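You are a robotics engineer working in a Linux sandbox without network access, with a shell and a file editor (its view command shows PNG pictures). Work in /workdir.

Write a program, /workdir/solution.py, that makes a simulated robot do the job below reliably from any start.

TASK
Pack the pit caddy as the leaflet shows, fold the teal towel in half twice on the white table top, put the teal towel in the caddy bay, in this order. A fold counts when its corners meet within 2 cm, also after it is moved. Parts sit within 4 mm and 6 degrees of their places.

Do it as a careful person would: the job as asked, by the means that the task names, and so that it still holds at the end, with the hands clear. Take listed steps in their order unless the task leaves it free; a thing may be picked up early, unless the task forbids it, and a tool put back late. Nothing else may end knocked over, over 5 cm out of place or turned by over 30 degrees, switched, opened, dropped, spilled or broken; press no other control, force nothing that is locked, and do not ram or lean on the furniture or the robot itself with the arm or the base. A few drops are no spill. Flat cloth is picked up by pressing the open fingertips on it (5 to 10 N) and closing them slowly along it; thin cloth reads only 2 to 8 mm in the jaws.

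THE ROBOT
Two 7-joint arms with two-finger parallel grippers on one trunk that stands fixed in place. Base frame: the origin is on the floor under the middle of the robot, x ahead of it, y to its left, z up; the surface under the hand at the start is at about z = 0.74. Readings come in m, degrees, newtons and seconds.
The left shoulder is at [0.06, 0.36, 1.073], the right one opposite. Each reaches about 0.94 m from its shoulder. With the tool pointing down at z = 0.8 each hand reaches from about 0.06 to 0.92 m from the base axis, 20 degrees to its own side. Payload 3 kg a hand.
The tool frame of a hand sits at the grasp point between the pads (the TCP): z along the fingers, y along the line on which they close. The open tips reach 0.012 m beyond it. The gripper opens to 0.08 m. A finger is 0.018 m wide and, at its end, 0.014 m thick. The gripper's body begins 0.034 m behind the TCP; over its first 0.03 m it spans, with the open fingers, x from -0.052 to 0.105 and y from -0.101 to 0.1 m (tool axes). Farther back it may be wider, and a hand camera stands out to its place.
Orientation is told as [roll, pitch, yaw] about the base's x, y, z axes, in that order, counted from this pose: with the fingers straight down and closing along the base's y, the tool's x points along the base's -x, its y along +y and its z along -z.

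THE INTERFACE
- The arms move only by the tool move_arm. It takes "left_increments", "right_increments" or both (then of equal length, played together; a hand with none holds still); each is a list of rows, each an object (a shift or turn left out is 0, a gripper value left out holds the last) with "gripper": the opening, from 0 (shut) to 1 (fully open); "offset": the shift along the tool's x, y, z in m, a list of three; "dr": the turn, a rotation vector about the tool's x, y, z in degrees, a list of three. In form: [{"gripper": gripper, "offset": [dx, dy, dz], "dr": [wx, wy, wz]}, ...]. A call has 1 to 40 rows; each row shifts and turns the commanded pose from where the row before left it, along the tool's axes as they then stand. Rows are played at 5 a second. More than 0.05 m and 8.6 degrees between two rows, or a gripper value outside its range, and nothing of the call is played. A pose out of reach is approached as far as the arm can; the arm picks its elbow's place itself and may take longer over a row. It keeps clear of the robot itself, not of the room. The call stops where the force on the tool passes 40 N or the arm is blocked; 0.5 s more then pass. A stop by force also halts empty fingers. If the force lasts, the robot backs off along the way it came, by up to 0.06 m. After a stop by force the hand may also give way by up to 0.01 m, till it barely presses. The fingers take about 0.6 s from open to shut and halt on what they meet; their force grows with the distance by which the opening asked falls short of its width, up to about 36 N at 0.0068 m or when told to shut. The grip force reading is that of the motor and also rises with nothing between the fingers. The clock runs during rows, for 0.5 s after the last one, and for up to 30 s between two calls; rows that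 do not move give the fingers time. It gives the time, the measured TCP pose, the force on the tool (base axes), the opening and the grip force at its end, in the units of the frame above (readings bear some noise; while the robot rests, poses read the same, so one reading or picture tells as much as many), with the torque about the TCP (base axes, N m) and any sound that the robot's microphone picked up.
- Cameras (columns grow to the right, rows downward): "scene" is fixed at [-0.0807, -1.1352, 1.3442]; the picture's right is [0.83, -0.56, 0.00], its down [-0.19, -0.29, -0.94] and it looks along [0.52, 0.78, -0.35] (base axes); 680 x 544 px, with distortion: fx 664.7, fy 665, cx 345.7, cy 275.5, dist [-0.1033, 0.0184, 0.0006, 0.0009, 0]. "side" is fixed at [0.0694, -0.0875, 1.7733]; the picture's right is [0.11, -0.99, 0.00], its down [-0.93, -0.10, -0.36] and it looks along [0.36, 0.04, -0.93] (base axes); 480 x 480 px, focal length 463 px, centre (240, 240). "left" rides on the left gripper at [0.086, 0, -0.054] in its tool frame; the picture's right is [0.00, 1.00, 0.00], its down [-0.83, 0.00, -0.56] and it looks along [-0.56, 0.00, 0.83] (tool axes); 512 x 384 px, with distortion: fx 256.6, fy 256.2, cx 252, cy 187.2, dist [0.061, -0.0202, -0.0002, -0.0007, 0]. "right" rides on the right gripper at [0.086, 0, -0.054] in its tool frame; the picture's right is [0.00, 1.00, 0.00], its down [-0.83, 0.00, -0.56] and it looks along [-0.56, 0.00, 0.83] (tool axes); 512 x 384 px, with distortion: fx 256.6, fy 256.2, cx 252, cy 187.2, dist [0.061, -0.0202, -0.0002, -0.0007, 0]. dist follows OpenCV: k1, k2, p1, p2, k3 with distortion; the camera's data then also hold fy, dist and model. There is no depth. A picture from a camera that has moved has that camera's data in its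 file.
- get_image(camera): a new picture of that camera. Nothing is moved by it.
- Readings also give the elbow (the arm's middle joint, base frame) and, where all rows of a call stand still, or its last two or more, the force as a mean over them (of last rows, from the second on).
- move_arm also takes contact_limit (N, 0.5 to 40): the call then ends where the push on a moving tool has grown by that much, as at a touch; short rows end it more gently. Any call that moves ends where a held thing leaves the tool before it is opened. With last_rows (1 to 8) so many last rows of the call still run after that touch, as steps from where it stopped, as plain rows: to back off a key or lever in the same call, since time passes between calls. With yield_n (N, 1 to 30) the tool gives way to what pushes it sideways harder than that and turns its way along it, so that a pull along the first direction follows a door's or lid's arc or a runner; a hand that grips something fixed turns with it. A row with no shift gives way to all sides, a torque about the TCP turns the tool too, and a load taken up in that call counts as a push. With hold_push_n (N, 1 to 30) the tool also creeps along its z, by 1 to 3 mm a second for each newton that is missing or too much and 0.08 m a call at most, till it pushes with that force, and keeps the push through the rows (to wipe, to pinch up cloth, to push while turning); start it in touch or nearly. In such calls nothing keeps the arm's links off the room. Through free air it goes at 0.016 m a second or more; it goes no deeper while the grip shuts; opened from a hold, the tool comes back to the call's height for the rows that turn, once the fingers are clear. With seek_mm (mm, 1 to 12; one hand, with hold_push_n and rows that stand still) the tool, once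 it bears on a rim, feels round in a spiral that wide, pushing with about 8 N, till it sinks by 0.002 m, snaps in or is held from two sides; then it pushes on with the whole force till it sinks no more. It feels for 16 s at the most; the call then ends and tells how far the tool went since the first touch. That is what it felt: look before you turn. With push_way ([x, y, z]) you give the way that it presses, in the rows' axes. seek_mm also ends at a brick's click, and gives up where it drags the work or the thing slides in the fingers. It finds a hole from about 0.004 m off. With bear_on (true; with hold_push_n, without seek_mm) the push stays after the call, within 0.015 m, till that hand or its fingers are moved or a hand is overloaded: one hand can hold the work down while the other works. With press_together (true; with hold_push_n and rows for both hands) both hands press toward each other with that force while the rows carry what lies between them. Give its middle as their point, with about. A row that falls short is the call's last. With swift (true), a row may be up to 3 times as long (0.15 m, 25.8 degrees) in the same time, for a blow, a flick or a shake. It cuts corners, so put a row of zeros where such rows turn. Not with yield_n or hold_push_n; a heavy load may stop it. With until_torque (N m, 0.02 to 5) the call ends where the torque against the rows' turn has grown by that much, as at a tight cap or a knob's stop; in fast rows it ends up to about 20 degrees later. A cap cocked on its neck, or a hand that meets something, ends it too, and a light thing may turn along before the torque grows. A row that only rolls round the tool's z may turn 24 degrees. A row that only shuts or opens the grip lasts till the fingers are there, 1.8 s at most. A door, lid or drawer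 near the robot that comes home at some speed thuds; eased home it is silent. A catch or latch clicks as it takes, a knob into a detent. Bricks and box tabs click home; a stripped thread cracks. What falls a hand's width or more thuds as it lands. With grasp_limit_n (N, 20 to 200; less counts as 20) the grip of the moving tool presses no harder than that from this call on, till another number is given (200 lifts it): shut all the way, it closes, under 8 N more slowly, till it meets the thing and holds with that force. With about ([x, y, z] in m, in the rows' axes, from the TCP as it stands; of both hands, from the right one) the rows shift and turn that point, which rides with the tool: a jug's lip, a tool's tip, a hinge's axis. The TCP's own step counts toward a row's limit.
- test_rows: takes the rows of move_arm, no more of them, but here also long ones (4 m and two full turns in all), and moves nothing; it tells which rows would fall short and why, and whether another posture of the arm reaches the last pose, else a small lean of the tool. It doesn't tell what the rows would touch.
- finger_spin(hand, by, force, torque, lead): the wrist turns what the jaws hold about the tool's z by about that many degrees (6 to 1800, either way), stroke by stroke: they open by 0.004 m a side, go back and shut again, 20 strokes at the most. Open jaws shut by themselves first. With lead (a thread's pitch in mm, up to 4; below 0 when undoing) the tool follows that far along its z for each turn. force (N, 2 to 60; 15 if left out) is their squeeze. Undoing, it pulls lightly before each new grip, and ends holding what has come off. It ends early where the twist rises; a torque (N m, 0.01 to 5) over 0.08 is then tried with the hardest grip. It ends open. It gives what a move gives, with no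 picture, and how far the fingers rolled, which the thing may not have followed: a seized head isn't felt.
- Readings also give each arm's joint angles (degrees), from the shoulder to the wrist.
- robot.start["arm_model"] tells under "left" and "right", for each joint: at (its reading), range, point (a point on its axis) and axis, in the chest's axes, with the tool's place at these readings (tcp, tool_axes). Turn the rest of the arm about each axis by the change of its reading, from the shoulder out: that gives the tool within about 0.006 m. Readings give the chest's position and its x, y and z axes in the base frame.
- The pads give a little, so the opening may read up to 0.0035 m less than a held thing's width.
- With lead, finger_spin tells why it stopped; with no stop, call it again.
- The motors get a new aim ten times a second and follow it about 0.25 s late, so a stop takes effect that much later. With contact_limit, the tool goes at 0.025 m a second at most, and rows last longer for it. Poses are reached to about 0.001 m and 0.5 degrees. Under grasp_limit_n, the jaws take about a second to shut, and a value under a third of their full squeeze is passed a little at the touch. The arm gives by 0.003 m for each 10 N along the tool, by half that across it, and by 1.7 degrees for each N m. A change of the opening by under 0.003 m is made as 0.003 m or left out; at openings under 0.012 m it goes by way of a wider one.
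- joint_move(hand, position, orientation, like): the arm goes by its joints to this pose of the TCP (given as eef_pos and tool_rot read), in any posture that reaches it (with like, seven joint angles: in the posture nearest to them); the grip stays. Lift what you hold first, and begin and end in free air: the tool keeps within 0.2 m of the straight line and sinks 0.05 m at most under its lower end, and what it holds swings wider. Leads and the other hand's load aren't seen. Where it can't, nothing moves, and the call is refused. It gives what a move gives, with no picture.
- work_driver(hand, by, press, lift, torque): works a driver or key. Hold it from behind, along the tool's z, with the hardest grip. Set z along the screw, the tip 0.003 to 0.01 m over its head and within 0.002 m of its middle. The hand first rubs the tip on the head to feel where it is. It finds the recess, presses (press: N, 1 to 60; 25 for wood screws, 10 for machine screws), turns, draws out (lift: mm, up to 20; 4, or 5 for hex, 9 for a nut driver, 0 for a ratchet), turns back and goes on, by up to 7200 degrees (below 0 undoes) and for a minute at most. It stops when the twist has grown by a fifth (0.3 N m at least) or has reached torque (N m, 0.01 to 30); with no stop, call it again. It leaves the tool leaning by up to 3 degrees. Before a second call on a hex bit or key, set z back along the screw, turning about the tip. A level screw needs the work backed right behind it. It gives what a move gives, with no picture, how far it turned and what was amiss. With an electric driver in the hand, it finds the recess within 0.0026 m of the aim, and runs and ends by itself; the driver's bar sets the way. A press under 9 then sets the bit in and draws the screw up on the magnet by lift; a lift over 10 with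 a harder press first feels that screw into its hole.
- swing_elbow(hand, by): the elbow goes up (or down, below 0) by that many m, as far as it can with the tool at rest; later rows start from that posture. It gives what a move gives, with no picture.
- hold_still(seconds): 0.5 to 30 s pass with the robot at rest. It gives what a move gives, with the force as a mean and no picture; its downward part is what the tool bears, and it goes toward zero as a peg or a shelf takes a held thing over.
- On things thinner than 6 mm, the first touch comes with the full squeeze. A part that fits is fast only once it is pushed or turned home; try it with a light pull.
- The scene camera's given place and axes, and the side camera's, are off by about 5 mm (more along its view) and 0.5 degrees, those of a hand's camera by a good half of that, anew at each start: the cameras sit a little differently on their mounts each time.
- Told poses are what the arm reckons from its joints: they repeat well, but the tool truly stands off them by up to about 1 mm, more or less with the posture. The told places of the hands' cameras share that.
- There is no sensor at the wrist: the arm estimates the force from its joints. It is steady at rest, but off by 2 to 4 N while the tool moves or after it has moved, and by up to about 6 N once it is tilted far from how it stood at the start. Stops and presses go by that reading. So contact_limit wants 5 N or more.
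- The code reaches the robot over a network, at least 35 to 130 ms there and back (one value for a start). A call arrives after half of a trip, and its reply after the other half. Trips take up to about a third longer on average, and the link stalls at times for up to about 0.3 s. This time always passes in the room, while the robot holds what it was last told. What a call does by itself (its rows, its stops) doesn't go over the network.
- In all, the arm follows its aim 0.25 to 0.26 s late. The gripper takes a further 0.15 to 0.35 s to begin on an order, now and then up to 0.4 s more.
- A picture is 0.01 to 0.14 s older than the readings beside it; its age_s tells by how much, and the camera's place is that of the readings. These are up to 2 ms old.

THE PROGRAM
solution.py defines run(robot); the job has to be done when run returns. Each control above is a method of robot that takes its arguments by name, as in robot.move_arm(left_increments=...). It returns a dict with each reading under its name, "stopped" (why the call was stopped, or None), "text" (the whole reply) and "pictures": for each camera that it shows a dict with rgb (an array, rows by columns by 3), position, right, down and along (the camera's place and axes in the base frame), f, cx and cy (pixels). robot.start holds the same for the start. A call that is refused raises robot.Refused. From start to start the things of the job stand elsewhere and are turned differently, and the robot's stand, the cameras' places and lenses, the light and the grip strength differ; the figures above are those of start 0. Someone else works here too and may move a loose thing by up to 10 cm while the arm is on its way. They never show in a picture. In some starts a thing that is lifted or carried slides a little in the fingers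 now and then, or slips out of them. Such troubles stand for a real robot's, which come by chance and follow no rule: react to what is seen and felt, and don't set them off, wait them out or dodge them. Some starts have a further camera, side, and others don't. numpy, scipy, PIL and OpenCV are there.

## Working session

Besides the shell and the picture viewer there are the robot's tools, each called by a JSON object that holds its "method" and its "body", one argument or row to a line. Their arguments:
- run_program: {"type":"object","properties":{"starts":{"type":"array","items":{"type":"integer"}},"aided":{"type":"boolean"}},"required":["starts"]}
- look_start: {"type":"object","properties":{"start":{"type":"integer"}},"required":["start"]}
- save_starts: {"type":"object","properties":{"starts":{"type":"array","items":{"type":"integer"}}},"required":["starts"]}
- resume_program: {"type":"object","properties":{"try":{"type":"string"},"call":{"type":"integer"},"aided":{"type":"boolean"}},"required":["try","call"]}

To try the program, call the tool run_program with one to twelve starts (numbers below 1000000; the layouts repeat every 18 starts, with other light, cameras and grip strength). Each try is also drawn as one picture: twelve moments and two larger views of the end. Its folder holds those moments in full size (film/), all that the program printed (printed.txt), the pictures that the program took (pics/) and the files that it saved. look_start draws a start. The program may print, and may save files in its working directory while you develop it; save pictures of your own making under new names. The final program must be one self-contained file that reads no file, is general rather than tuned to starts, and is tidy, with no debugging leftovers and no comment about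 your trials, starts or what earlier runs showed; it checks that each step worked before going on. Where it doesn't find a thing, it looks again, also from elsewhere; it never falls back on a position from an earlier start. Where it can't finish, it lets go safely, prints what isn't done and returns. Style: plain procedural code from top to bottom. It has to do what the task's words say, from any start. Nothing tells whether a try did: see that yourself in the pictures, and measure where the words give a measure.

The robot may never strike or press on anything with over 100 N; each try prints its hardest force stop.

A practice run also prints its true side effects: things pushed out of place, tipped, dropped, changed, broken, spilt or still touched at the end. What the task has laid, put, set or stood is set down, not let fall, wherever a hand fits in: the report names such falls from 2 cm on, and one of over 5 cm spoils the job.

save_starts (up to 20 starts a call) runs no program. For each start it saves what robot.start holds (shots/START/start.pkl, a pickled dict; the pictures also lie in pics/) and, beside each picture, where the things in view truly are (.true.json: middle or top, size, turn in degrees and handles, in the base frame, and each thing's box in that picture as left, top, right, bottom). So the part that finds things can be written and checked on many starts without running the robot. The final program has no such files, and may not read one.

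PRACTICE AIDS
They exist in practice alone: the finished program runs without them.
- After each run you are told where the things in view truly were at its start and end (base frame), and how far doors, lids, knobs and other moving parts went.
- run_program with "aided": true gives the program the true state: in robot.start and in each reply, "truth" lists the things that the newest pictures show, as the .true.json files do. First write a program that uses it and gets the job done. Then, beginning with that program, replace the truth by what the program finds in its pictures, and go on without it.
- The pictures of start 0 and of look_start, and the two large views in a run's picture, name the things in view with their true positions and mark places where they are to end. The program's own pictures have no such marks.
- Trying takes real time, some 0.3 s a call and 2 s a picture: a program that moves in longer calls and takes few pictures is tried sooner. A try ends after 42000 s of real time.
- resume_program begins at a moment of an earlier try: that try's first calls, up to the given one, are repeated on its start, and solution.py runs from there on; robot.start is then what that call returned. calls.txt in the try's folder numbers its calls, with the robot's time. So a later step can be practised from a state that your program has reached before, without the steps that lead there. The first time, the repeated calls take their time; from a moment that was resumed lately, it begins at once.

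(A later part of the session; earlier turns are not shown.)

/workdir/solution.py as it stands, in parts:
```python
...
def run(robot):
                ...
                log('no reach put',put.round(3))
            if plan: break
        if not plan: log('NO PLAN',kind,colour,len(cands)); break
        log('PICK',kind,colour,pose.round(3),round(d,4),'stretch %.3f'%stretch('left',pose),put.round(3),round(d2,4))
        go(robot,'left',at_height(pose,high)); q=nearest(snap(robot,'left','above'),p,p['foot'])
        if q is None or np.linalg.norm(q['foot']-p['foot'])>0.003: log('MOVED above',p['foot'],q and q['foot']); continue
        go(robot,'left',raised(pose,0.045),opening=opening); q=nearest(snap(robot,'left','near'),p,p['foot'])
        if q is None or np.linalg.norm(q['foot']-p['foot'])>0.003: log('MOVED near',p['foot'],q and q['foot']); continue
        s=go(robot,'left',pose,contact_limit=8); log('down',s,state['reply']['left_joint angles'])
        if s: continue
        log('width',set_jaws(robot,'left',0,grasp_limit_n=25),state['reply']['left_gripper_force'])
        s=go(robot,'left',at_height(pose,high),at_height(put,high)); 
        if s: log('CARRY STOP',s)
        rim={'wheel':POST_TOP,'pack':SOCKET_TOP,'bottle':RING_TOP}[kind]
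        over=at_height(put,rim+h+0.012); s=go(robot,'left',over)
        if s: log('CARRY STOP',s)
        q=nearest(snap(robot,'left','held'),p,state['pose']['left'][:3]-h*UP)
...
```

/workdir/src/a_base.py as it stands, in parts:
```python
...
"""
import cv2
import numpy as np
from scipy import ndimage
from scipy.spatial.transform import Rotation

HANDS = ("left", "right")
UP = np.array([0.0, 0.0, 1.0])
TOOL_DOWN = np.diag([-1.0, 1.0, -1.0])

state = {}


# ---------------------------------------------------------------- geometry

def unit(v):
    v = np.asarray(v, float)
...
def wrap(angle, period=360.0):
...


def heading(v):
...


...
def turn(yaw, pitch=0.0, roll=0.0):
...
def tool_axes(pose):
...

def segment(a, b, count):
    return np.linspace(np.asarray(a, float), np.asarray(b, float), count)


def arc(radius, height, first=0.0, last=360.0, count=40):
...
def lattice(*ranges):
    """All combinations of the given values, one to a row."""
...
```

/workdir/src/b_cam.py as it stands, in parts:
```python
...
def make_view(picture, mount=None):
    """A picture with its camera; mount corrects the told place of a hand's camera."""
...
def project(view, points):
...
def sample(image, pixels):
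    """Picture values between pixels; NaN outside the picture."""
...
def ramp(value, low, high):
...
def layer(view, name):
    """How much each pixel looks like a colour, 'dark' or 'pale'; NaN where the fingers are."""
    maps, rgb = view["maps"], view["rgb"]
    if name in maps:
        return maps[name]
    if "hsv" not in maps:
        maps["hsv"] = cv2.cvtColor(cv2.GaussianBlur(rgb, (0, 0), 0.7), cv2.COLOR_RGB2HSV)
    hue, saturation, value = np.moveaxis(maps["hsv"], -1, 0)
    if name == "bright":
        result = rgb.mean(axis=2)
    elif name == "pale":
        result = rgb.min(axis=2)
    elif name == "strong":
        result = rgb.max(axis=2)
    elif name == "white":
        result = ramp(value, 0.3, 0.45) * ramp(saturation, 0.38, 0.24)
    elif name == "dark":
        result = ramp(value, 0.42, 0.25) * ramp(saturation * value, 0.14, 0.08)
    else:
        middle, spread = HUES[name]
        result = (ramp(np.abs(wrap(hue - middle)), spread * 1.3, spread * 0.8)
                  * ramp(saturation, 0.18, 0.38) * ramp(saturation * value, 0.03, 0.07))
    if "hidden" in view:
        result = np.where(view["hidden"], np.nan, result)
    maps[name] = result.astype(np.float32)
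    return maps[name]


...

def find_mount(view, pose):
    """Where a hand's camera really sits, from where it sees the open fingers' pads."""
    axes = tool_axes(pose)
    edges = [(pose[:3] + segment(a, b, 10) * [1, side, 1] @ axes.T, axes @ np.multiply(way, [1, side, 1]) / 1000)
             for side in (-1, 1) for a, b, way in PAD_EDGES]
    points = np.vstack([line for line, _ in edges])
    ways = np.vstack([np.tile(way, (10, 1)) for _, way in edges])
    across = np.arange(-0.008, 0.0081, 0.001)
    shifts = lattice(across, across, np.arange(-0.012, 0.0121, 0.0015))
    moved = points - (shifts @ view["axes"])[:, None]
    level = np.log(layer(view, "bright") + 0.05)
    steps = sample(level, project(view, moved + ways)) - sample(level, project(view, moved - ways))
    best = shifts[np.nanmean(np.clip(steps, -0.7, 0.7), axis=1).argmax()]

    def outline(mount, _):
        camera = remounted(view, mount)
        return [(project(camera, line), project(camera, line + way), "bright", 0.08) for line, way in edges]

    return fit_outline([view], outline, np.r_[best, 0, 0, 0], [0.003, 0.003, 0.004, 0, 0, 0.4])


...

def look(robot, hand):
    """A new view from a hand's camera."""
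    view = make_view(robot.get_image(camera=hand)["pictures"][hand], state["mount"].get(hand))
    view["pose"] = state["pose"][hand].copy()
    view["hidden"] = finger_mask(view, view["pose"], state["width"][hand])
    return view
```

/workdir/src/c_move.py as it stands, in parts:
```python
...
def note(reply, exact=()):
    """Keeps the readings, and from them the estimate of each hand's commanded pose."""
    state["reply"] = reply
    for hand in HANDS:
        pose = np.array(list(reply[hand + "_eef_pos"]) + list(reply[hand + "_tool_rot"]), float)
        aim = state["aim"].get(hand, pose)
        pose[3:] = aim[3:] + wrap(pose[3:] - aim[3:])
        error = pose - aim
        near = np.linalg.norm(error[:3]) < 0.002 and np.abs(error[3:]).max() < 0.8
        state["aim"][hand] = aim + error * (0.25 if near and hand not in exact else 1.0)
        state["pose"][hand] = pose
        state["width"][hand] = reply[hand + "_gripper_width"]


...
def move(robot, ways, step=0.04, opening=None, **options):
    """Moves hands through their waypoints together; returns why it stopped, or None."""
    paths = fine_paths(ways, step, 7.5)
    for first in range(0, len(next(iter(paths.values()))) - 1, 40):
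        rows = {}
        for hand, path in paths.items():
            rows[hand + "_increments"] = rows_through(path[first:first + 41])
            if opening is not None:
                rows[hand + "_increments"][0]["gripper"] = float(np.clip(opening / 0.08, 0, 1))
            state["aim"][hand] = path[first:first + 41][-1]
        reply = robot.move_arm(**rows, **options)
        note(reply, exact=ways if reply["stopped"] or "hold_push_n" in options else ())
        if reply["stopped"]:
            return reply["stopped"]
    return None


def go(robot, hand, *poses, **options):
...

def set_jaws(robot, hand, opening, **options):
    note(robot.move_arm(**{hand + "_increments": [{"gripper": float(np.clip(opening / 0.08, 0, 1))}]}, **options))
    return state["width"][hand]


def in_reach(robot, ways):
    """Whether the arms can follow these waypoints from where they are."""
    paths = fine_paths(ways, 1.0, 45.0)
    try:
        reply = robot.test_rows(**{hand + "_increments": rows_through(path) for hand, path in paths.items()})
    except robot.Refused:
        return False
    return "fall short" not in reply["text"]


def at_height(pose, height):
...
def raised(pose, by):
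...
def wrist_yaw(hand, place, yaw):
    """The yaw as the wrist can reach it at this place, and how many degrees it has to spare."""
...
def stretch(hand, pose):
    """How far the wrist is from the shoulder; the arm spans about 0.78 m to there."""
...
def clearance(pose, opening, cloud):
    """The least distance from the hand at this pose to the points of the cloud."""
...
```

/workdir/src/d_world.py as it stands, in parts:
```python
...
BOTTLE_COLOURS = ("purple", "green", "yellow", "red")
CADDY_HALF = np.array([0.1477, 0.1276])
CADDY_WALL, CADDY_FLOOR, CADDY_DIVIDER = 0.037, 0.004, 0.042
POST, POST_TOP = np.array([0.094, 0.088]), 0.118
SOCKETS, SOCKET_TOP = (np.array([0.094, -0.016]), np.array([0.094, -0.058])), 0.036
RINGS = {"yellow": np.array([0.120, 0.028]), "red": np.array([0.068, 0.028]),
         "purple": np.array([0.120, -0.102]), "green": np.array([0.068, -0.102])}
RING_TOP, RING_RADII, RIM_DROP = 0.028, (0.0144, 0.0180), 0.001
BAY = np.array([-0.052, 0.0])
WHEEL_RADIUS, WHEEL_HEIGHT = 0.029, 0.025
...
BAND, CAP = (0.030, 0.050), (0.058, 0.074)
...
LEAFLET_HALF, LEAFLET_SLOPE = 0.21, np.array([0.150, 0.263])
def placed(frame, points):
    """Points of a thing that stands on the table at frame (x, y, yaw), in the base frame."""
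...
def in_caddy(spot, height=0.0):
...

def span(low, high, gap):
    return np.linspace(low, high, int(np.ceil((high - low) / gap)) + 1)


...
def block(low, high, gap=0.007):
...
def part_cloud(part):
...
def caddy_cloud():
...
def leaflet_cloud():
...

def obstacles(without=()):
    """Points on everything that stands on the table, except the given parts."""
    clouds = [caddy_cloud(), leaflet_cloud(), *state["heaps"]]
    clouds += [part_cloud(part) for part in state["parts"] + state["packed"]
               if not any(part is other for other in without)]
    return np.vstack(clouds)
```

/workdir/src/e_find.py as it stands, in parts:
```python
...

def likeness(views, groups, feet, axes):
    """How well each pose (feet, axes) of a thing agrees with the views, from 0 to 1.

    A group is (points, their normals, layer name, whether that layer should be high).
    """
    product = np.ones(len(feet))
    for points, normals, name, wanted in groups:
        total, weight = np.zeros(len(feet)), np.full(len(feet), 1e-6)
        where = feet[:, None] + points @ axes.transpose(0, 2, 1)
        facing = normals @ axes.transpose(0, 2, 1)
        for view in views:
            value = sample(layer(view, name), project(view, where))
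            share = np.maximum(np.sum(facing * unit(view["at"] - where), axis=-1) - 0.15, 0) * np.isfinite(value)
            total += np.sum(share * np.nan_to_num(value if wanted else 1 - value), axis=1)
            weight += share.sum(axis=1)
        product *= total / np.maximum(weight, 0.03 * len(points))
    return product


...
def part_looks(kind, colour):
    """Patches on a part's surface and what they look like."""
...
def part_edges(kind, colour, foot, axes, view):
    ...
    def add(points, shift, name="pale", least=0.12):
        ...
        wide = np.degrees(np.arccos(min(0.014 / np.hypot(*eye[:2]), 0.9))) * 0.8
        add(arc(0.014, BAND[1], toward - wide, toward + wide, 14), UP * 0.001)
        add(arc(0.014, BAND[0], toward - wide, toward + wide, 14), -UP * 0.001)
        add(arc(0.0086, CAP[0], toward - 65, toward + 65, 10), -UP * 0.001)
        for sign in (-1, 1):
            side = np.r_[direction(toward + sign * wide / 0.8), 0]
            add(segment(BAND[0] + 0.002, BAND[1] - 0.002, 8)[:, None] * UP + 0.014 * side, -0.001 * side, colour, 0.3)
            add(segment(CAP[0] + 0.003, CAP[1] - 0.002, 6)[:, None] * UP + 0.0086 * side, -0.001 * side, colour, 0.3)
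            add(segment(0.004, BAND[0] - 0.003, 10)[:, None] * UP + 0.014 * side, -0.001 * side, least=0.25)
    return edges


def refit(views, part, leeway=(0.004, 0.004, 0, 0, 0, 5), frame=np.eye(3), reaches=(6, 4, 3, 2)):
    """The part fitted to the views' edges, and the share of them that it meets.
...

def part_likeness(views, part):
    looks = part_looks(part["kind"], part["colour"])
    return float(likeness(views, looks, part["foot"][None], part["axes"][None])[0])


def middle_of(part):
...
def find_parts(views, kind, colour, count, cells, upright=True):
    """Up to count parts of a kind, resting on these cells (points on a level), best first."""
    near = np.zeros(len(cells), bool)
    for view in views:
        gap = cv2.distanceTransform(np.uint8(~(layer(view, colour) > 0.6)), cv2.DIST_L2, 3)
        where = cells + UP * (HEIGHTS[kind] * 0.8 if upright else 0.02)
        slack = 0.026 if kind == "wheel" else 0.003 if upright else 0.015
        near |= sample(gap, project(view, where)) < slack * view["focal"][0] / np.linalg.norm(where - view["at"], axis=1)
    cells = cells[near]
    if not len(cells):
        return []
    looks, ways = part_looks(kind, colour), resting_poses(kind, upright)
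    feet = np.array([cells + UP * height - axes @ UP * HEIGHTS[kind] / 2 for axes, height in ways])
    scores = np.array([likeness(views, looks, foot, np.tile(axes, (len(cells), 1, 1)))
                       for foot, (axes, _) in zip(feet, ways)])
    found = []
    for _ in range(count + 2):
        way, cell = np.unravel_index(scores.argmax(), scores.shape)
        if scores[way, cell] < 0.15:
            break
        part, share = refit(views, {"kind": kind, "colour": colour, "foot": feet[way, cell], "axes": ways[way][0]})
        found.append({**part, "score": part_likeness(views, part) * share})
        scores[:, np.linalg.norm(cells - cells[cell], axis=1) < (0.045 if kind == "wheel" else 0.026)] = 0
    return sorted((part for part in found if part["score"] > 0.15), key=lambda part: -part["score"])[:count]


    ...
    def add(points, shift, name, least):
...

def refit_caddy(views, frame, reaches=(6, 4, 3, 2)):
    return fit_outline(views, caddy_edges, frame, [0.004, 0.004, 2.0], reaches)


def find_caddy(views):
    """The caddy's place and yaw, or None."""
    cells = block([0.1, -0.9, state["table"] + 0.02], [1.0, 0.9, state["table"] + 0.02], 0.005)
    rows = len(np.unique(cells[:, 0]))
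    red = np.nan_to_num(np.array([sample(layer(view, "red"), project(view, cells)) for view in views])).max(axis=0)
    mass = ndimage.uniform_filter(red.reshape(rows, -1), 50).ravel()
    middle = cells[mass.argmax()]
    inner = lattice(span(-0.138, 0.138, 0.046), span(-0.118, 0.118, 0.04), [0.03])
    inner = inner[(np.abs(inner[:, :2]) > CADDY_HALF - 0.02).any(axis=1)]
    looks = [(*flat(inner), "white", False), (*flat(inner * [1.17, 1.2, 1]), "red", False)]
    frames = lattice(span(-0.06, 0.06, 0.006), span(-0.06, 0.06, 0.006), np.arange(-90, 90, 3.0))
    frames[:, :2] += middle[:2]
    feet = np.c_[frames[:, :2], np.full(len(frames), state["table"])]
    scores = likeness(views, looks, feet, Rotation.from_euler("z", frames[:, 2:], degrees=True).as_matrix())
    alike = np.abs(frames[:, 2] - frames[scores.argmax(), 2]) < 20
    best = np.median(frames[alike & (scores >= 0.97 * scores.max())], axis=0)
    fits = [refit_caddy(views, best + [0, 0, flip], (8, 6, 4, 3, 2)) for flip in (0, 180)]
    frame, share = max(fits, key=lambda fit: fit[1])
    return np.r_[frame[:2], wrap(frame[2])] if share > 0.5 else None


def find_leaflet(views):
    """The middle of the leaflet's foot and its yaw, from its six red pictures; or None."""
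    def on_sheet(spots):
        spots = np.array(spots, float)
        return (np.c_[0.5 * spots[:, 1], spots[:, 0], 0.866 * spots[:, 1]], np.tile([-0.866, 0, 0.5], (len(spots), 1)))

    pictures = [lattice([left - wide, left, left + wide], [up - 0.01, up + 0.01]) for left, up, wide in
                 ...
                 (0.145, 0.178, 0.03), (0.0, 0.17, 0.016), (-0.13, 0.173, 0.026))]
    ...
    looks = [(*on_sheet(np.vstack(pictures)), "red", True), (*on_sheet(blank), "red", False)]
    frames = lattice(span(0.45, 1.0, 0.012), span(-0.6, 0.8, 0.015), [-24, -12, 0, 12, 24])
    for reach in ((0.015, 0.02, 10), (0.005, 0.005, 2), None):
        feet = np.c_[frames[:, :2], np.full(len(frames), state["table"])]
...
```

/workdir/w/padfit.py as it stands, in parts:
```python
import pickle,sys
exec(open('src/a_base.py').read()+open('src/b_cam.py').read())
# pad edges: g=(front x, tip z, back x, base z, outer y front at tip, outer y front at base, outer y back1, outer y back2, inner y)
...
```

```bash
cd /workdir && python3 - <<'EOF'
s=open('src/b_cam.py').read()
s=s.replace('ramp(saturation, 0.18, 0.38)','ramp(saturation, 0.15, 0.28)')
s=s.replace('''def look(robot, hand):''','''def covered(view, clouds):
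    """The view with the things that these clouds outline blanked out."""
    mask = np.uint8(view["hidden"])
    for cloud in clouds:
        cv2.fillConvexPoly(mask, cv2.convexHull(np.int32(project(view, cloud))), 1)
    return {**view, "hidden": mask > 0, "maps": {}}


def look(robot, hand):''')
open('src/b_cam.py','w').write(s)

s=open('src/e_find.py').read()
s=s.replace('''            add(segment(0.004, BAND[0] - 0.003, 10)[:, None] * UP + 0.014 * side, -0.001 * side, least=0.25)
''','')
s=s.replace('''def likeness(views, groups, feet, axes):
    """How well each pose (feet, axes) of a thing agrees with the views, from 0 to 1.

    A group is (points, their normals, layer name, whether that layer should be high).
    """''','''def likeness(views, groups, feet, axes, in_view=0.03, unseen=0.0):
    """How well each pose (feet, axes) of a thing agrees with the views, from 0 to 1.

    A group is (points, their normals, layer name, whether that layer should be high).
    Where less than the share in_view of a group shows, the rest counts as unseen.
    """''')
s=s.replace('''np.zeros(len(feet)), np.full(len(feet), 1e-6)''','''np.zeros(len(feet)), np.zeros(len(feet))''')
s=s.replace('''        product *= total / np.maximum(weight, 0.03 * len(points))''','''        missing = np.maximum(in_view * len(points) - weight, 0)
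        product *= (total + unseen * missing) / (weight + missing)''')
s=s.replace('''def part_likeness(views, part):
    looks = part_looks(part["kind"], part["colour"])
    return float(likeness(views, looks, part["foot"][None], part["axes"][None])[0])''','''def part_likeness(views, part, above=-1.0, **options):
    """The likeness of a part at its pose, going by what lies more than above over its foot."""
    looks = [(points[points[:, 2] > above], normals[points[:, 2] > above], name, wanted)
             for points, normals, name, wanted in part_looks(part["kind"], part["colour"])]
    return float(likeness(views, looks, part["foot"][None], part["axes"][None], **options)[0])''')
s=s.replace('''        found.append({**part, "score": part_likeness(views, part) * share})
''','''        found.append({**part, "score": part_likeness(views, part) * (0.3 + 0.7 * share)})
''')
s=s.replace('''    return sorted((part for part in found if part["score"] > 0.15), key=lambda part: -part["score"])[:count]''','''    kept = []
    for part in sorted(found, key=lambda part: -part["score"]):
        if part["score"] > 0.3 and all(np.linalg.norm(middle_of(part) - middle_of(other)) > 0.024 for other in kept):
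            kept.append(part)
    return kept[:count]''')
s=s.replace('''    frames = lattice(span(0.45, 1.0, 0.012), span(-0.6, 0.8, 0.015), [-24, -12, 0, 12, 24])
''','''    frames = lattice(span(0.1, 0.55, 0.012), span(-0.45, 0.45, 0.015), [-24, -12, 0, 12, 24]) + state["caddy"] * [1, 1, 0]
''')
s=s.replace('''Rotation.from_euler("z", frames[:, 2:], degrees=True).as_matrix())
        frame = frames''','''Rotation.from_euler("z", frames[:, 2:], degrees=True).as_matrix(), 0.4)
        frame = frames''')
s+='''

def heap_cloud(views, colour, cells, tallest):
    """Points in a heap of cloth: above the cells, wherever all views show its colour."""
    def shown(points):
        seen = np.array([sample(layer(view, colour), project(view, points)) for view in views])
        return np.isfinite(seen).any(axis=0) & ~(seen < 0.4).any(axis=0)

    cells = cells[shown(cells)]
    points = np.vstack([cells + UP * height for height in span(0.005, tallest, 0.012)])
    return points[shown(points)]
'''
open('src/e_find.py','w').write(s)

s=open('src/d_world.py').read()
s=s.replace('''def obstacles(without=()):
    """Points on everything that stands on the table, except the given parts."""
    clouds = [caddy_cloud(), leaflet_cloud(), *state["heaps"]]
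    clouds += [part_cloud(part) for part in state["parts"] + state["packed"]
               if not any(part is other for other in without)]
    return np.vstack(clouds)''','''def make_seats():
    """The places in the caddy, in the leaflet's order."""
    seats = [("wheel", "dark", POST, CADDY_FLOOR + level * WHEEL_HEIGHT, POST_TOP) for level in range(4)]
    seats += [("pack", "blue", spot, CADDY_FLOOR, SOCKET_TOP) for spot in SOCKETS]
    seats += [("bottle", colour, RINGS[colour], CADDY_FLOOR, RING_TOP) for colour in BOTTLE_COLOURS]
    return [dict(zip(("kind", "colour", "spot", "rest", "rim"), seat), filled=False) for seat in seats]


def seated(seat):
    """The part as it sits in this seat."""
    return {"kind": seat["kind"], "colour": seat["colour"], "foot": in_caddy(seat["spot"], seat["rest"]),
            "axes": turn(state["caddy"][2] + 90)}


def packed_clouds():
    return [part_cloud(seated(seat)) for seat in state["seats"] if seat["filled"]]


def obstacles(without=()):
    """Points on everything that stands on the table, except the given parts."""
    loose = [part_cloud(part) for part in state["parts"] if not any(part is other for other in without)]
    return np.vstack([caddy_cloud(), leaflet_cloud(), *state["heaps"].values(), *packed_clouds(), *loose])''')
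s=s.replace('''def span(low''','''def caddy_spots(points):
    """Where these points lie over the caddy's floor."""
    return (np.asarray(points)[..., :2] - state["caddy"][:2]) @ turn(state["caddy"][2])[:2, :2]


def span(low''')
open('src/d_world.py','w').write(s)

s=open('src/c_move.py').read()
s=s.replace('''def set_jaws(''','''def trust_readings(hand):
    """Counts the next move from the measured pose, which takes out the arm's steady error."""
    state["aim"][hand] = state["pose"][hand].copy()


def set_jaws(''')
open('src/c_move.py','w').write(s)
s=open('src/a_base.py').read()
s=s.replace('''def segment(''','''def pose_from(position, axes, like):
    """The pose with these tool axes, its angles counted as in the pose like."""
    angles = Rotation.from_matrix(axes @ TOOL_DOWN).as_euler("xyz", degrees=True)
    return np.r_[position, like[3:] + wrap(angles - like[3:])]


def segment(''')
s=s.replace('''state = {}
''','''state = {}


class Unfinished(Exception):
    """Tells which step of the job could not be done."""
''')
open('src/a_base.py','w').write(s)
EOF
cat > src/f_survey.py <<'EOF'


# ---------------------------------------------------------------- looking round

OTHER = {"left": "right", "right": "left"}
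SAFE_HEIGHT = 0.30


def rest_pose(hand):
    """Where a hand waits, out of the other one's way."""
    y = max(0.42, state["caddy"][1] + 0.05) if hand == "left" else -0.52
    return np.array([0.44, y, state["table"] + 0.34, 0, 20, 0])


def hop(robot, goals, **options):
    """Moves hands to their poses, straight up first where they are low."""
    ways = {}
    for hand, goal in goals.items():
        here = state["aim"][hand]
        ways[hand] = [np.r_[here[:2], max(here[2], min(goal[2], state["table"] + SAFE_HEIGHT)), here[3:]], goal]
    return move(robot, ways, **options)


def first_looks(robot):
    """Calibrates the hands' cameras and finds the caddy and the leaflet."""
    views = []
    for left_y, right_y in ((0.33, -0.20), (0.55, -0.05), (0.10, -0.45)):
        hop(robot, {hand: [0.52, y, state["table"] + 0.38, 0, 25, 0] for hand, y in zip(HANDS, (left_y, right_y))},
            opening=0.08)
        for hand in HANDS:
            if hand not in state["mount"]:
                view = make_view(robot.get_image(camera=hand)["pictures"][hand])
                mount, share = find_mount(view, state["pose"][hand])
                if share > 0.6:
                    state["mount"][hand] = mount
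            views.append(look(robot, hand))
        state["caddy"] = find_caddy(views[-2:])
        if state["caddy"] is not None and len(state["mount"]) == 2:
            break
    if state["caddy"] is None:
        raise Unfinished("the caddy was not found")
    x, y = state["caddy"][:2]
    views = []
    for aside in (-0.05, 0.08, -0.2):
        hop(robot, {"left": [x + 0.08, y + aside, state["table"] + 0.33, 0, -25, 0], "right": rest_pose("right")})
        views.append(look(robot, "left"))
        state["leaflet"] = find_leaflet(views)
        if state["leaflet"] is not None:
            return
    raise Unfinished("the leaflet was not found")


def follow_caddy(view, held=()):
    """Measures the caddy anew in this view; False if it can't be made out."""
    frame, share = refit_caddy([covered(view, packed_clouds() + list(held))], state["caddy"])
    if share < 0.5:
        frame = find_caddy([covered(view, held)], lambda: packed_clouds())
    if frame is not None:
        state["caddy"] = frame
    return frame is not None


def viewpoints():
    """Hands and poses from which to look over the table, the most telling first."""
    x, y = state["caddy"][:2]
    spots = [("left", 0.09, -0.22, 0, 30, 0), ("right", 0.06, -0.56, 15, 20, 0), ("left", 0.19, -0.12, 0, 22, 0),
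             ("left", 0.10, -0.34, 0, 22, -25), ("left", 0.10, 0.08, 0, 25, 0), ("right", 0.16, -0.42, 0, 20, 25)]
    return [(hand, np.array([x + ahead, y + aside, state["table"] + 0.33, *angles]))
            for hand, ahead, aside, *angles in spots]


def look_from(robot, hand, pose):
    hop(robot, {hand: pose, OTHER[hand]: rest_pose(OTHER[hand])}, opening=0.08)
    return look(robot, hand)


def table_cells(gap):
    """Points on the table round the caddy and on the floor of its bay."""
    x, y = state["caddy"][:2]
    cells = block([x - 0.24, y - 0.64, state["table"]], [x + 0.48, y + 0.34, state["table"]], gap)
    spots = caddy_spots(cells)
    in_bay = (np.abs(spots - BAY) < BAY_HALF - 0.01).all(axis=1)
    cells[in_bay, 2] += CADDY_FLOOR
    ahead, aside = ((cells[:, :2] - state["leaflet"][:2]) @ turn(state["leaflet"][2])[:2, :2]).T
    on_leaflet = (ahead > -0.005) & (np.abs(aside) < LEAFLET_HALF)
    return cells[(in_bay | (np.abs(spots) > CADDY_HALF + 0.01).any(axis=1)) & ~on_leaflet]


def survey(robot):
    """Finds the caddy, the parts that are still loose and the heaps of cloth."""
    wanted = Counter((seat["kind"], seat["colour"]) for seat in state["seats"] if not seat["filled"])
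    views, found = [], {}
    for hand, pose in viewpoints():
        view = look_from(robot, hand, pose)
        if not views:
            follow_caddy(view)
        views.append(covered(view, packed_clouds()))
        cells = table_cells(0.004)
        for key, count in wanted.items():
            for some in (views, views[-1:]):
                if len(found.get(key, ())) < count:
                    found[key] = max(found.get(key, []), find_parts(some, *key, count, cells), key=len)
        if all(len(found[key]) == count for key, count in wanted.items()):
            break
    state["parts"] = [part for parts in found.values() for part in parts]
    state["heaps"]["towel"] = heap_cloud(views, "teal", table_cells(0.012), 0.075)
    state["views"] = views
EOF
cat > src/g_pack.py <<'EOF'


# ---------------------------------------------------------------- packing the caddy

# Height of the grasp point over a part's foot, the part's width there, and the hand's pitch for packing it.
# A wheel is held aslant, so that the post passes beside the hand.
GRIPS = {"wheel": (0.027, 0.058, 38.0), "pack": (0.082, 0.047, 0.0), "bottle": (0.0705, 0.0176, 0.0)}
GRIP_FORCE, GRIP_ROOM, RELEASE_ROOM = 25, 0.018, 0.006


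def hand_poses(hand, part, pitches, cloud, room, lifts=(0.0,)):
    """Poses in which a hand can hold the part clear of the cloud, the best first."""
    height, width, _ = GRIPS[part["kind"]]
    place = part["foot"] + UP * height
    cloud = cloud[np.linalg.norm(cloud - place, axis=1) < 0.33]
    yaws = heading(part["axes"][:, 0]) + np.arange(0, 360, 180 if part["kind"] == "pack" else 10)
    rated = []
    for yaw, pitch, lift in lattice(yaws, pitches, lifts):
        yaw, spare = wrist_yaw(hand, place, yaw)
        pose = np.r_[place + UP * lift, 0, pitch, yaw]
        if spare > 15 and 0.3 < stretch(hand, pose) < 0.79:
            gap = min(clearance(raised(pose, by), width + room, cloud) + by / 10 for by in (0, 0.02, 0.05))
            if gap > room / 5:
                strain = 2e-5 * abs(yaw) + 1e-4 * abs(pitch) + 0.05 * max(stretch(hand, pose) - 0.68, 0)
                rated.append((min(gap, room * 0.7) - 0.3 * lift - strain, pose))
    return [pose for _, pose in sorted(rated, key=lambda pair: -pair[0])]


def carry_height(kind, start, end, cloud):
    """A height at which the hand and its part pass over everything between two poses."""
    lowest = POST_TOP + 0.015 + GRIPS[kind][0]
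    for height in np.arange(lowest, SAFE_HEIGHT, 0.03):
        if all(clearance(at_height(pose, height), 0.08, cloud) > 0.015 for pose in segment(start, end, 12)):
            return height
    return SAFE_HEIGHT


def plan_transfer(robot, hand, part, goal, pitches, lifts=(0.0,)):
    """How a hand can bring the part to the goal: its grasp, its pose there and the height between; or None."""
    cloud = obstacles([part])
    grasps = hand_poses(hand, part, pitches, cloud, GRIP_ROOM)
    tests = 0
    while grasps and tests < 16:
        grasp = grasps[0]
        grasps = [other for other in grasps if np.abs(other - grasp).max() > 15]
        puts = hand_poses(hand, goal, [grasp[4]], cloud, RELEASE_ROOM, lifts)[:8:3]
        tests += 1
        if puts and in_reach(robot, {hand: [at_height(grasp, 0.2), grasp]}):
            for put in puts:
                height = carry_height(part["kind"], grasp, put, cloud)
                above = at_height(grasp, height)
                tests += 1
                if in_reach(robot, {hand: [above, grasp, above, at_height(put, height), put]}):
                    return grasp, put, height
    return None


def nothing_moved(view):
    """Whether the loose parts that show in this view are still where they were found."""
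    for part in state["parts"]:
        distance = np.linalg.norm(middle_of(part) - view["at"])
        nearer = [part_cloud(other) for other in state["parts"]
                  if np.linalg.norm(middle_of(other) - view["at"]) < distance - 1e-6]
        if distance < 0.35 and part_likeness([covered(view, nearer + packed_clouds())], part,
                                             in_view=0.12, unseen=1.0) < 0.25:
            return False
    return True


def grip_on(hand, part):
    """The part as seen from the hand's tool frame."""
    pose = state["pose"][hand]
    return {**part, "foot": (part["foot"] - pose[:3]) @ tool_axes(pose), "axes": tool_axes(pose).T @ part["axes"]}


def in_hand(hand, grip):
    pose = state["pose"][hand]
    return {**grip, "foot": pose[:3] + tool_axes(pose) @ grip["foot"], "axes": tool_axes(pose) @ grip["axes"]}


def holds(hand, kind):
    return abs(state["width"][hand] + 0.001 - GRIPS[kind][1]) < 0.004


def let_go(robot, hand, height):
    """Opens the fingers a little and draws the hand straight up to this height."""
    set_jaws(robot, hand, state["width"][hand] + RELEASE_ROOM + 0.001)
    go(robot, hand, raised(state["aim"][hand], 0.025), step=0.01)
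    go(robot, hand, at_height(state["aim"][hand], height))


def pick_up(robot, hand, part, grasp, height):
    """Takes the part and lifts it; returns how it sits in the hand, or None."""
    kind = part["kind"]
    hop(robot, {hand: at_height(grasp, max(height, 0.2))}, opening=GRIPS[kind][1] + GRIP_ROOM)
    for over in (0.04, 0.0):
        view = look(robot, hand)
        seen, share = refit([view], part)
        if share < 0.4 or part_likeness([view], seen) < 0.35 or (over and not nothing_moved(view)):
            return None
        spin = wrap(heading(seen["axes"][:, 0]) - heading(part["axes"][:, 0])) * (kind == "pack")
        grasp, part = grasp + np.r_[seen["foot"] - part["foot"], 0, 0, spin], seen
        trust_readings(hand)
        if go(robot, hand, raised(grasp, over), **({"step": 0.02} if over else {"contact_limit": 8})):
            return None
    set_jaws(robot, hand, 0, grasp_limit_n=GRIP_FORCE)
    if not holds(hand, kind):
        let_go(robot, hand, height)
        return None
    across = tool_axes(state["pose"][hand])[:, 1]
    centred = {**part, "foot": part["foot"] - across * ((part["foot"] - state["pose"][hand][:3]) @ across)}
    seen, share = refit([look(robot, hand)], centred, (0.002, 0.0002, 0, 0, 0, 0), turn(grasp[5]))
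    grip = grip_on(hand, seen if share > 0.5 else centred)
    go(robot, hand, raised(grasp, 0.03), step=0.015)
    go(robot, hand, at_height(grasp, height))
    return grip


def check_grip(view, hand, grip):
    """How the part sits in the hand now that it may have slid; None if it is gone."""
    if not holds(hand, grip["kind"]):
        return None
    frame = turn(state["pose"][hand][5])
    seen, share = refit([view], in_hand(hand, grip), (0.0003, 0, 0.004, 0, 0, 0), frame, (12, 6, 3, 2))
    turned, better = refit([view], seen, (0.004, 0, 0.004, 0, 8, 0), frame, (16, 10, 6, 3, 2))
    if better > max(share + 0.15, 0.5):
        seen, share = turned, better
    return grip_on(hand, seen) if share > 0.4 else grip


def holding_pose(grip, goal, like):
    """The pose near like in which the held part stands upright at the goal."""
    axes = tool_axes(like)
    axes = Rotation.align_vectors([UP], [axes @ grip["axes"] @ UP])[0].as_matrix() @ axes
    if grip["kind"] == "pack":
        axes = turn(wrap(heading(goal["axes"][:, 0]) - heading(axes @ grip["axes"][:, 0]), 180)) @ axes
    return pose_from(goal["foot"] - axes @ grip["foot"], axes, like)


def set_down(robot, hand, grip, goal, like, height):
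    """Carries the held part to a free place on the table and stands it there."""
    put = holding_pose(grip, goal, like)
    go(robot, hand, at_height(state["aim"][hand], height), at_height(put, height))
    grip = check_grip(look(robot, hand), hand, grip)
    if grip is not None:
        put = holding_pose(grip, goal, like)
        go(robot, hand, raised(put, 0.02), step=0.02)
        go(robot, hand, raised(put, -0.004), contact_limit=6)
        let_go(robot, hand, height)


def insert(robot, grip, seat, put, height):
    """Lowers the left hand's part into its seat. Returns whether it went in, and the grip if it is still held."""
    lift = max(put[2] - state["table"] - seat["rest"] - GRIPS[seat["kind"]][0], 0.0)
    clear = seat["rim"] - seat["rest"]
    go(robot, "left", at_height(put, height))
    for nudge in (None, (0, 0), (0, 0), (1, 0), (-1, 0), (0, 1), (0, -1)):
        view = look(robot, "left")
        grip = check_grip(view, "left", grip)
        if grip is None or not follow_caddy(view, [part_cloud(in_hand("left", grip))]):
            return False, grip
        goal = holding_pose(grip, seated(seat), put)
        trust_readings("left")
        if nudge is not None:
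            goal[:2] += 0.0015 * np.array(nudge)
            go(robot, "left", raised(goal, clear + 0.004), step=0.01)
            for push in (6, 10):
                go(robot, "left", raised(goal, lift - 0.002 * (lift == 0)), contact_limit=push)
                if state["pose"]["left"][2] < goal[2] + lift + 0.003 and holds("left", seat["kind"]):
                    return True, grip
        if state["aim"]["left"][2] > goal[2] + clear + 0.02:
            go(robot, "left", np.r_[goal[:2], state["aim"]["left"][2], goal[3:]])
        go(robot, "left", raised(goal, clear + 0.012), step=0.02)
    return False, grip


def free_places(part, count=6):
    """Places on the bare table, near the caddy and far from other things, for standing the part on."""
    cells = table_cells(0.03)
    cells = cells[cells[:, 2] == state["table"]]
    round_about = cells[:, None] + np.vstack([arc(0.06, 0, count=8), np.zeros(3)])
    white = np.nan_to_num([sample(layer(view, "white"), project(view, round_about)) for view in state["views"]])
    cells = cells[white.max(axis=0).min(axis=1) > 0.5]
    room = cKDTree(obstacles([part])[:, :2]).query(cells[:, :2])[0]
    distance = np.linalg.norm(cells - in_caddy([0.0, -0.2]), axis=1)
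    rating = np.minimum(room, 0.13) - 0.15 * distance
    rating[(room < 0.045) | (np.linalg.norm(cells - part["foot"], axis=1) < 0.05)] = -np.inf
    places = []
    while len(places) < count and np.isfinite(rating.max()):
        foot = cells[rating.argmax()]
        places += [{**part, "foot": foot, "axes": turn(yaw)} for yaw in ((90, 0) if part["kind"] == "pack" else (0,))]
        rating[np.linalg.norm(cells - foot, axis=1) < 0.05] = -np.inf
    return places


def shift(robot, part, pitches):
    """Moves a part to a place where the left hand can take it for packing; False if no hand can."""
    cloud = obstacles([part])
    goals = [goal for goal in free_places(part) if hand_poses("left", goal, GRIPS[part["kind"]][2:], cloud, GRIP_ROOM)]
    for hand in HANDS:
        if not goals or not hand_poses(hand, part, pitches, cloud, GRIP_ROOM):
            continue
        hop(robot, {OTHER[hand]: rest_pose(OTHER[hand])})
        for goal in goals[:3]:
            plan = plan_transfer(robot, hand, part, goal, pitches)
            if plan:
                grip = pick_up(robot, hand, part, plan[0], plan[2])
                if grip is not None:
                    set_down(robot, hand, grip, goal, *plan[1:])
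                return True
    return False


def make_room(robot, parts):
    """Shifts one of these parts, which can't be packed from where they stand, or else a part next to one."""
    def distance(other):
        return min(np.linalg.norm(other["foot"] - part["foot"]) for part in parts)

    for part in sorted(state["parts"], key=distance):
        if distance(part) < 0.15 and shift(robot, part, (0, -20, 20)):
            return


def fill_seat(robot, seat):
    """One attempt at bringing a fitting part into the seat."""
    survey(robot)
    hop(robot, {"right": rest_pose("right")})
    fitting = [part for part in state["parts"] if (part["kind"], part["colour"]) == (seat["kind"], seat["colour"])]
    lifts = (0.0, 0.004, 0.008, 0.012) if seat["kind"] == "wheel" else (0.0,)
    for part in sorted(fitting, key=lambda part: np.linalg.norm(part["foot"][:2] - state["caddy"][:2])):
        plan = plan_transfer(robot, "left", part, seated(seat), GRIPS[seat["kind"]][2:], lifts)
        if plan:
            break
    else:
        if fitting:
            make_room(robot, fitting)
        return
    grasp, put, height = plan
    grip = pick_up(robot, "left", part, grasp, height)
    if grip is None:
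        return
    went_in, grip = insert(robot, grip, seat, put, height)
    if went_in:
        let_go(robot, "left", 0.18)
        view = look(robot, "left")
        follow_caddy(covered(view, [part_cloud(seated(seat))]))
        seen, _ = refit([view], seated(seat), (0.002, 0.002, 0.002, 0, 0, 2))
        seat["filled"] = part_likeness([view], seen, above=0.01 if seat["kind"] == "wheel" else 0.05) > 0.4
    elif grip is not None:
        set_down(robot, "left", grip, part, grasp, height)


def pack_caddy(robot):
    for seat in state["seats"]:
        for _ in range(8):
            fill_seat(robot, seat)
            if seat["filled"]:
                break
        else:
            raise Unfinished(f"a {seat['colour']} {seat['kind']} could not be packed")
EOF
cat > src/y_run.py <<'EOF'


def run(robot):
    state.update(aim={}, pose={}, width={}, mount={}, table=0.74, seats=make_seats(), parts=[], heaps={})
    note(robot.start)
    try:
        first_looks(robot)
        pack_caddy(robot)
    except Unfinished as trouble:
        print("Not done:", trouble)
    hop(robot, {hand: rest_pose(hand) for hand in HANDS}, opening=0.08)
EOF
python3 - <<'EOF'
s=open('/workdir/src/a_base.py').read()
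s=s.replace('import cv2\n','from collections import Counter\n\nimport cv2\n').replace('from scipy.spatial.transform','from scipy.spatial import cKDTree\nfrom scipy.spatial.transform')
open('/workdir/src/a_base.py','w').write(s)
s=open('/workdir/src/d_world.py').read()
s=s.replace('BAY = np.array([-0.052, 0.0])','BAY, BAY_HALF = np.array([-0.052, 0.0]), np.array([0.092, 0.124])')
open('/workdir/src/d_world.py','w').write(s)
s=open('/workdir/src/f_survey.py').read()
s=s.replace('frame = find_caddy([covered(view, held)], lambda: packed_clouds())','frame = find_caddy([covered(view, held)])')
open('/workdir/src/f_survey.py','w').write(s)
s=open('/workdir/src/e_find.py').read()
s=s.replace('''    fits = [refit_caddy(views, best + [0, 0, flip], (8, 6, 4, 3, 2)) for flip in (0, 180)]''','''    fits = [refit_caddy(views, best + [0, 0, flip], (8, 6, 4, 3, 2)) for flip in (0, 180)]''')
s=s.replace('''def refit_caddy(views, frame, reaches=(6, 4, 3, 2)):
''','''def refit_caddy(views, frame, reaches=(6, 4, 3, 2)):
    views = [covered(view, packed_clouds(frame)) for view in views]
''')
open('/workdir/src/e_find.py','w').write(s)
s=open('/workdir/src/d_world.py').read()
s=s.replace('''def seated(seat):
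    """The part as it sits in this seat."""
    return {"kind": seat["kind"], "colour": seat["colour"], "foot": in_caddy(seat["spot"], seat["rest"]),
            "axes": turn(state["caddy"][2] + 90)}


def packed_clouds():
    return [part_cloud(seated(seat)) for seat in state["seats"] if seat["filled"]]''','''def seated(seat, frame=None):
    """The part as it sits in this seat, with the caddy at frame or where it was last seen."""
    frame = state["caddy"] if frame is None else frame
    return {"kind": seat["kind"], "colour": seat["colour"], "foot": placed(frame, [*seat["spot"], seat["rest"]]),
            "axes": turn(frame[2] + 90)}


def packed_clouds(frame=None):
    return [part_cloud(seated(seat, frame)) for seat in state["seats"] if seat["filled"]]''')
open('/workdir/src/d_world.py','w').write(s)
s=open('/workdir/src/f_survey.py').read()
s=s.replace('''    frame, share = refit_caddy([covered(view, packed_clouds() + list(held))], state["caddy"])
    if share < 0.5:
        frame = find_caddy([covered(view, held)])''','''    views = [covered(view, held)]
    frame, share = refit_caddy(views, state["caddy"])
    if share < 0.5:
        frame = find_caddy(views)''')
open('/workdir/src/f_survey.py','w').write(s)
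EOF
cat > w/dev.py <<'EOF'


# ---------------- DEV instrumentation (not part of the final program)
import pickle as _pk, time as _tm, traceback as _tb, sys as _sys
np.set_printoptions(suppress=True, precision=4, linewidth=250)
_D = {"n": 0, "depth": 0, "looks": 0}
def _fmt(x):
    if isinstance(x, dict):
        if "foot" in x: return "<%s %s %s z%s y%.0f%s>" % (x["colour"], x["kind"], (x["foot"]*1000).round(1), np.degrees(x["axes"][:2,2]).round(1), heading(x["axes"][:,0]), " s%.2f" % x["score"] if "score" in x else "")
        if "raw" in x: return "view%s" % x.get("id", "")
        if "spot" in x: return "seat(%s %s %.3f)" % (x["colour"], x["kind"], x["rest"])
        return "{" + ",".join("%s:%s" % (k, _fmt(v)) for k, v in x.items()) + "}"
    if isinstance(x, np.ndarray): return str(x.round(4)) if x.size < 13 else "arr%s" % (x.shape,)
    if isinstance(x, (list, tuple)): return "[" + ", ".join(map(_fmt, x[:12])) + "]"
    if isinstance(x, (float, np.floating)): return "%.4g" % x
    if hasattr(x, "move_arm"): return ""
    return str(x)
def log(*a):
    with open("log.txt", "a") as f: f.write("%4d %6.1f %s%s\n" % (_D["n"], state.get("reply", {}).get("t", 0), " " * _D["depth"], " ".join(map(_fmt, a))))
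def _wrap(name, args=True, pre=False, extra=None):
    f = globals().get(name)
    if f is None: return
    def g(*a, **k):
        if pre: log(">", name, *(a if args else ()))
        _D["depth"] += 1; t = _tm.process_time()
        try: r = f(*a, **k)
        finally: _D["depth"] -= 1
        log(name, *(a if args and not pre else ()), "->", r, *(extra() if extra else ()), "cpu%.1f" % (_tm.process_time() - t) if _tm.process_time() - t > 1 else "")
        return r
    globals()[name] = g
_look = look
def look(robot, hand):
    v = _look(robot, hand); _D["looks"] += 1; v["id"] = "%d%s" % (_D["n"], hand[0])
    p = _D["pic"]
    with open("looks.pkl", "ab") as f:
        _pk.dump(dict(n=_D["n"], hand=hand, by=_sys._getframe(1).f_code.co_name, pic={k: x for k, x in p.items() if k != "rgb"}, png=cv2.imencode(".png", p["rgb"])[1], pose=v["pose"], width=state["width"][hand], mount=state["mount"].get(hand), truth=_D.get("truth"),
                      state={k: x for k, x in state.items() if k not in ("views", "reply", "heaps")}), f)
    return v
class _Robot:
    def __init__(s, r): s.r = r; s.start = r.start; s.Refused = r.Refused
    def __getattr__(s, name):
        f = getattr(s.r, name)
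        def g(**k):
            _D["n"] += 1
            try: r = f(**k)
            except s.Refused as e: log("REFUSED", name, str(e)[:200]); raise
            if "truth" in r: _D["truth"] = r["truth"]
            if name == "get_image": _D["pic"] = r["pictures"][k["camera"]]
            elif name == "test_rows":
                if "fall short" in r["text"]: log("short:", r["text"][:130].replace("\n", " "))
            else:
                snd = [l for l in r["text"].splitlines() if "sound" in l.lower() or "heard" in l.lower()]
                if r.get("stopped") or snd or "contact_limit" in k or "hold_push_n" in k:
                    log("STOP" if r.get("stopped") else "move", str(r.get("stopped"))[:90], snd, *[(h[0], np.array(r[h + "_eef_pos"]), np.array(r[h + "_force"]), r[h + "_gripper_width"]) for h in HANDS if h + "_increments" in k])
            return r
        return g
for _n in ("find_caddy", "find_leaflet", "find_mount", "nothing_moved", "in_reach"): _wrap(_n, args=False)
for _n in ("refit_caddy",): _wrap(_n)
for _n in ("check_grip", "plan_transfer", "set_jaws"): _wrap(_n)
for _n in ("fill_seat", "pick_up", "insert", "shift", "set_down"): _wrap(_n, pre=True)
_wrap("survey", extra=lambda: (len(state["views"]), state["parts"]))
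_pl = part_likeness
def part_likeness(views, part, *a, **k):
    r = _pl(views, part, *a, **k)
    if _sys._getframe(1).f_code.co_name in ("pick_up", "fill_seat") or (_sys._getframe(1).f_code.co_name == "nothing_moved" and r < 0.5): log("likeness", views, part, r)
    return r
_run = run
def run(robot):
    try: _run(_Robot(robot))
    except Exception: log(_tb.format_exc()); print(_tb.format_exc()[-600:])
    log("END", [s["filled"] for s in state["seats"]]); _pk.dump({k: x for k, x in state.items() if k not in ("views", "reply")}, open("state.pkl", "wb"))
    print("calls", _D["n"], "looks", _D["looks"], "filled", sum(s["filled"] for s in state["seats"]))
EOF
cat > build.sh <<'EOF'
#!/bin/bash
# ./build.sh [extra files...]  -> solution.py
cd /workdir && cat src/*.py "$@" > solution.py && python3 -c "import solution" && wc -l solution.py
EOF
chmod +x build.sh && ./build.sh w/dev.py
```

```text
1203 solution.py
```

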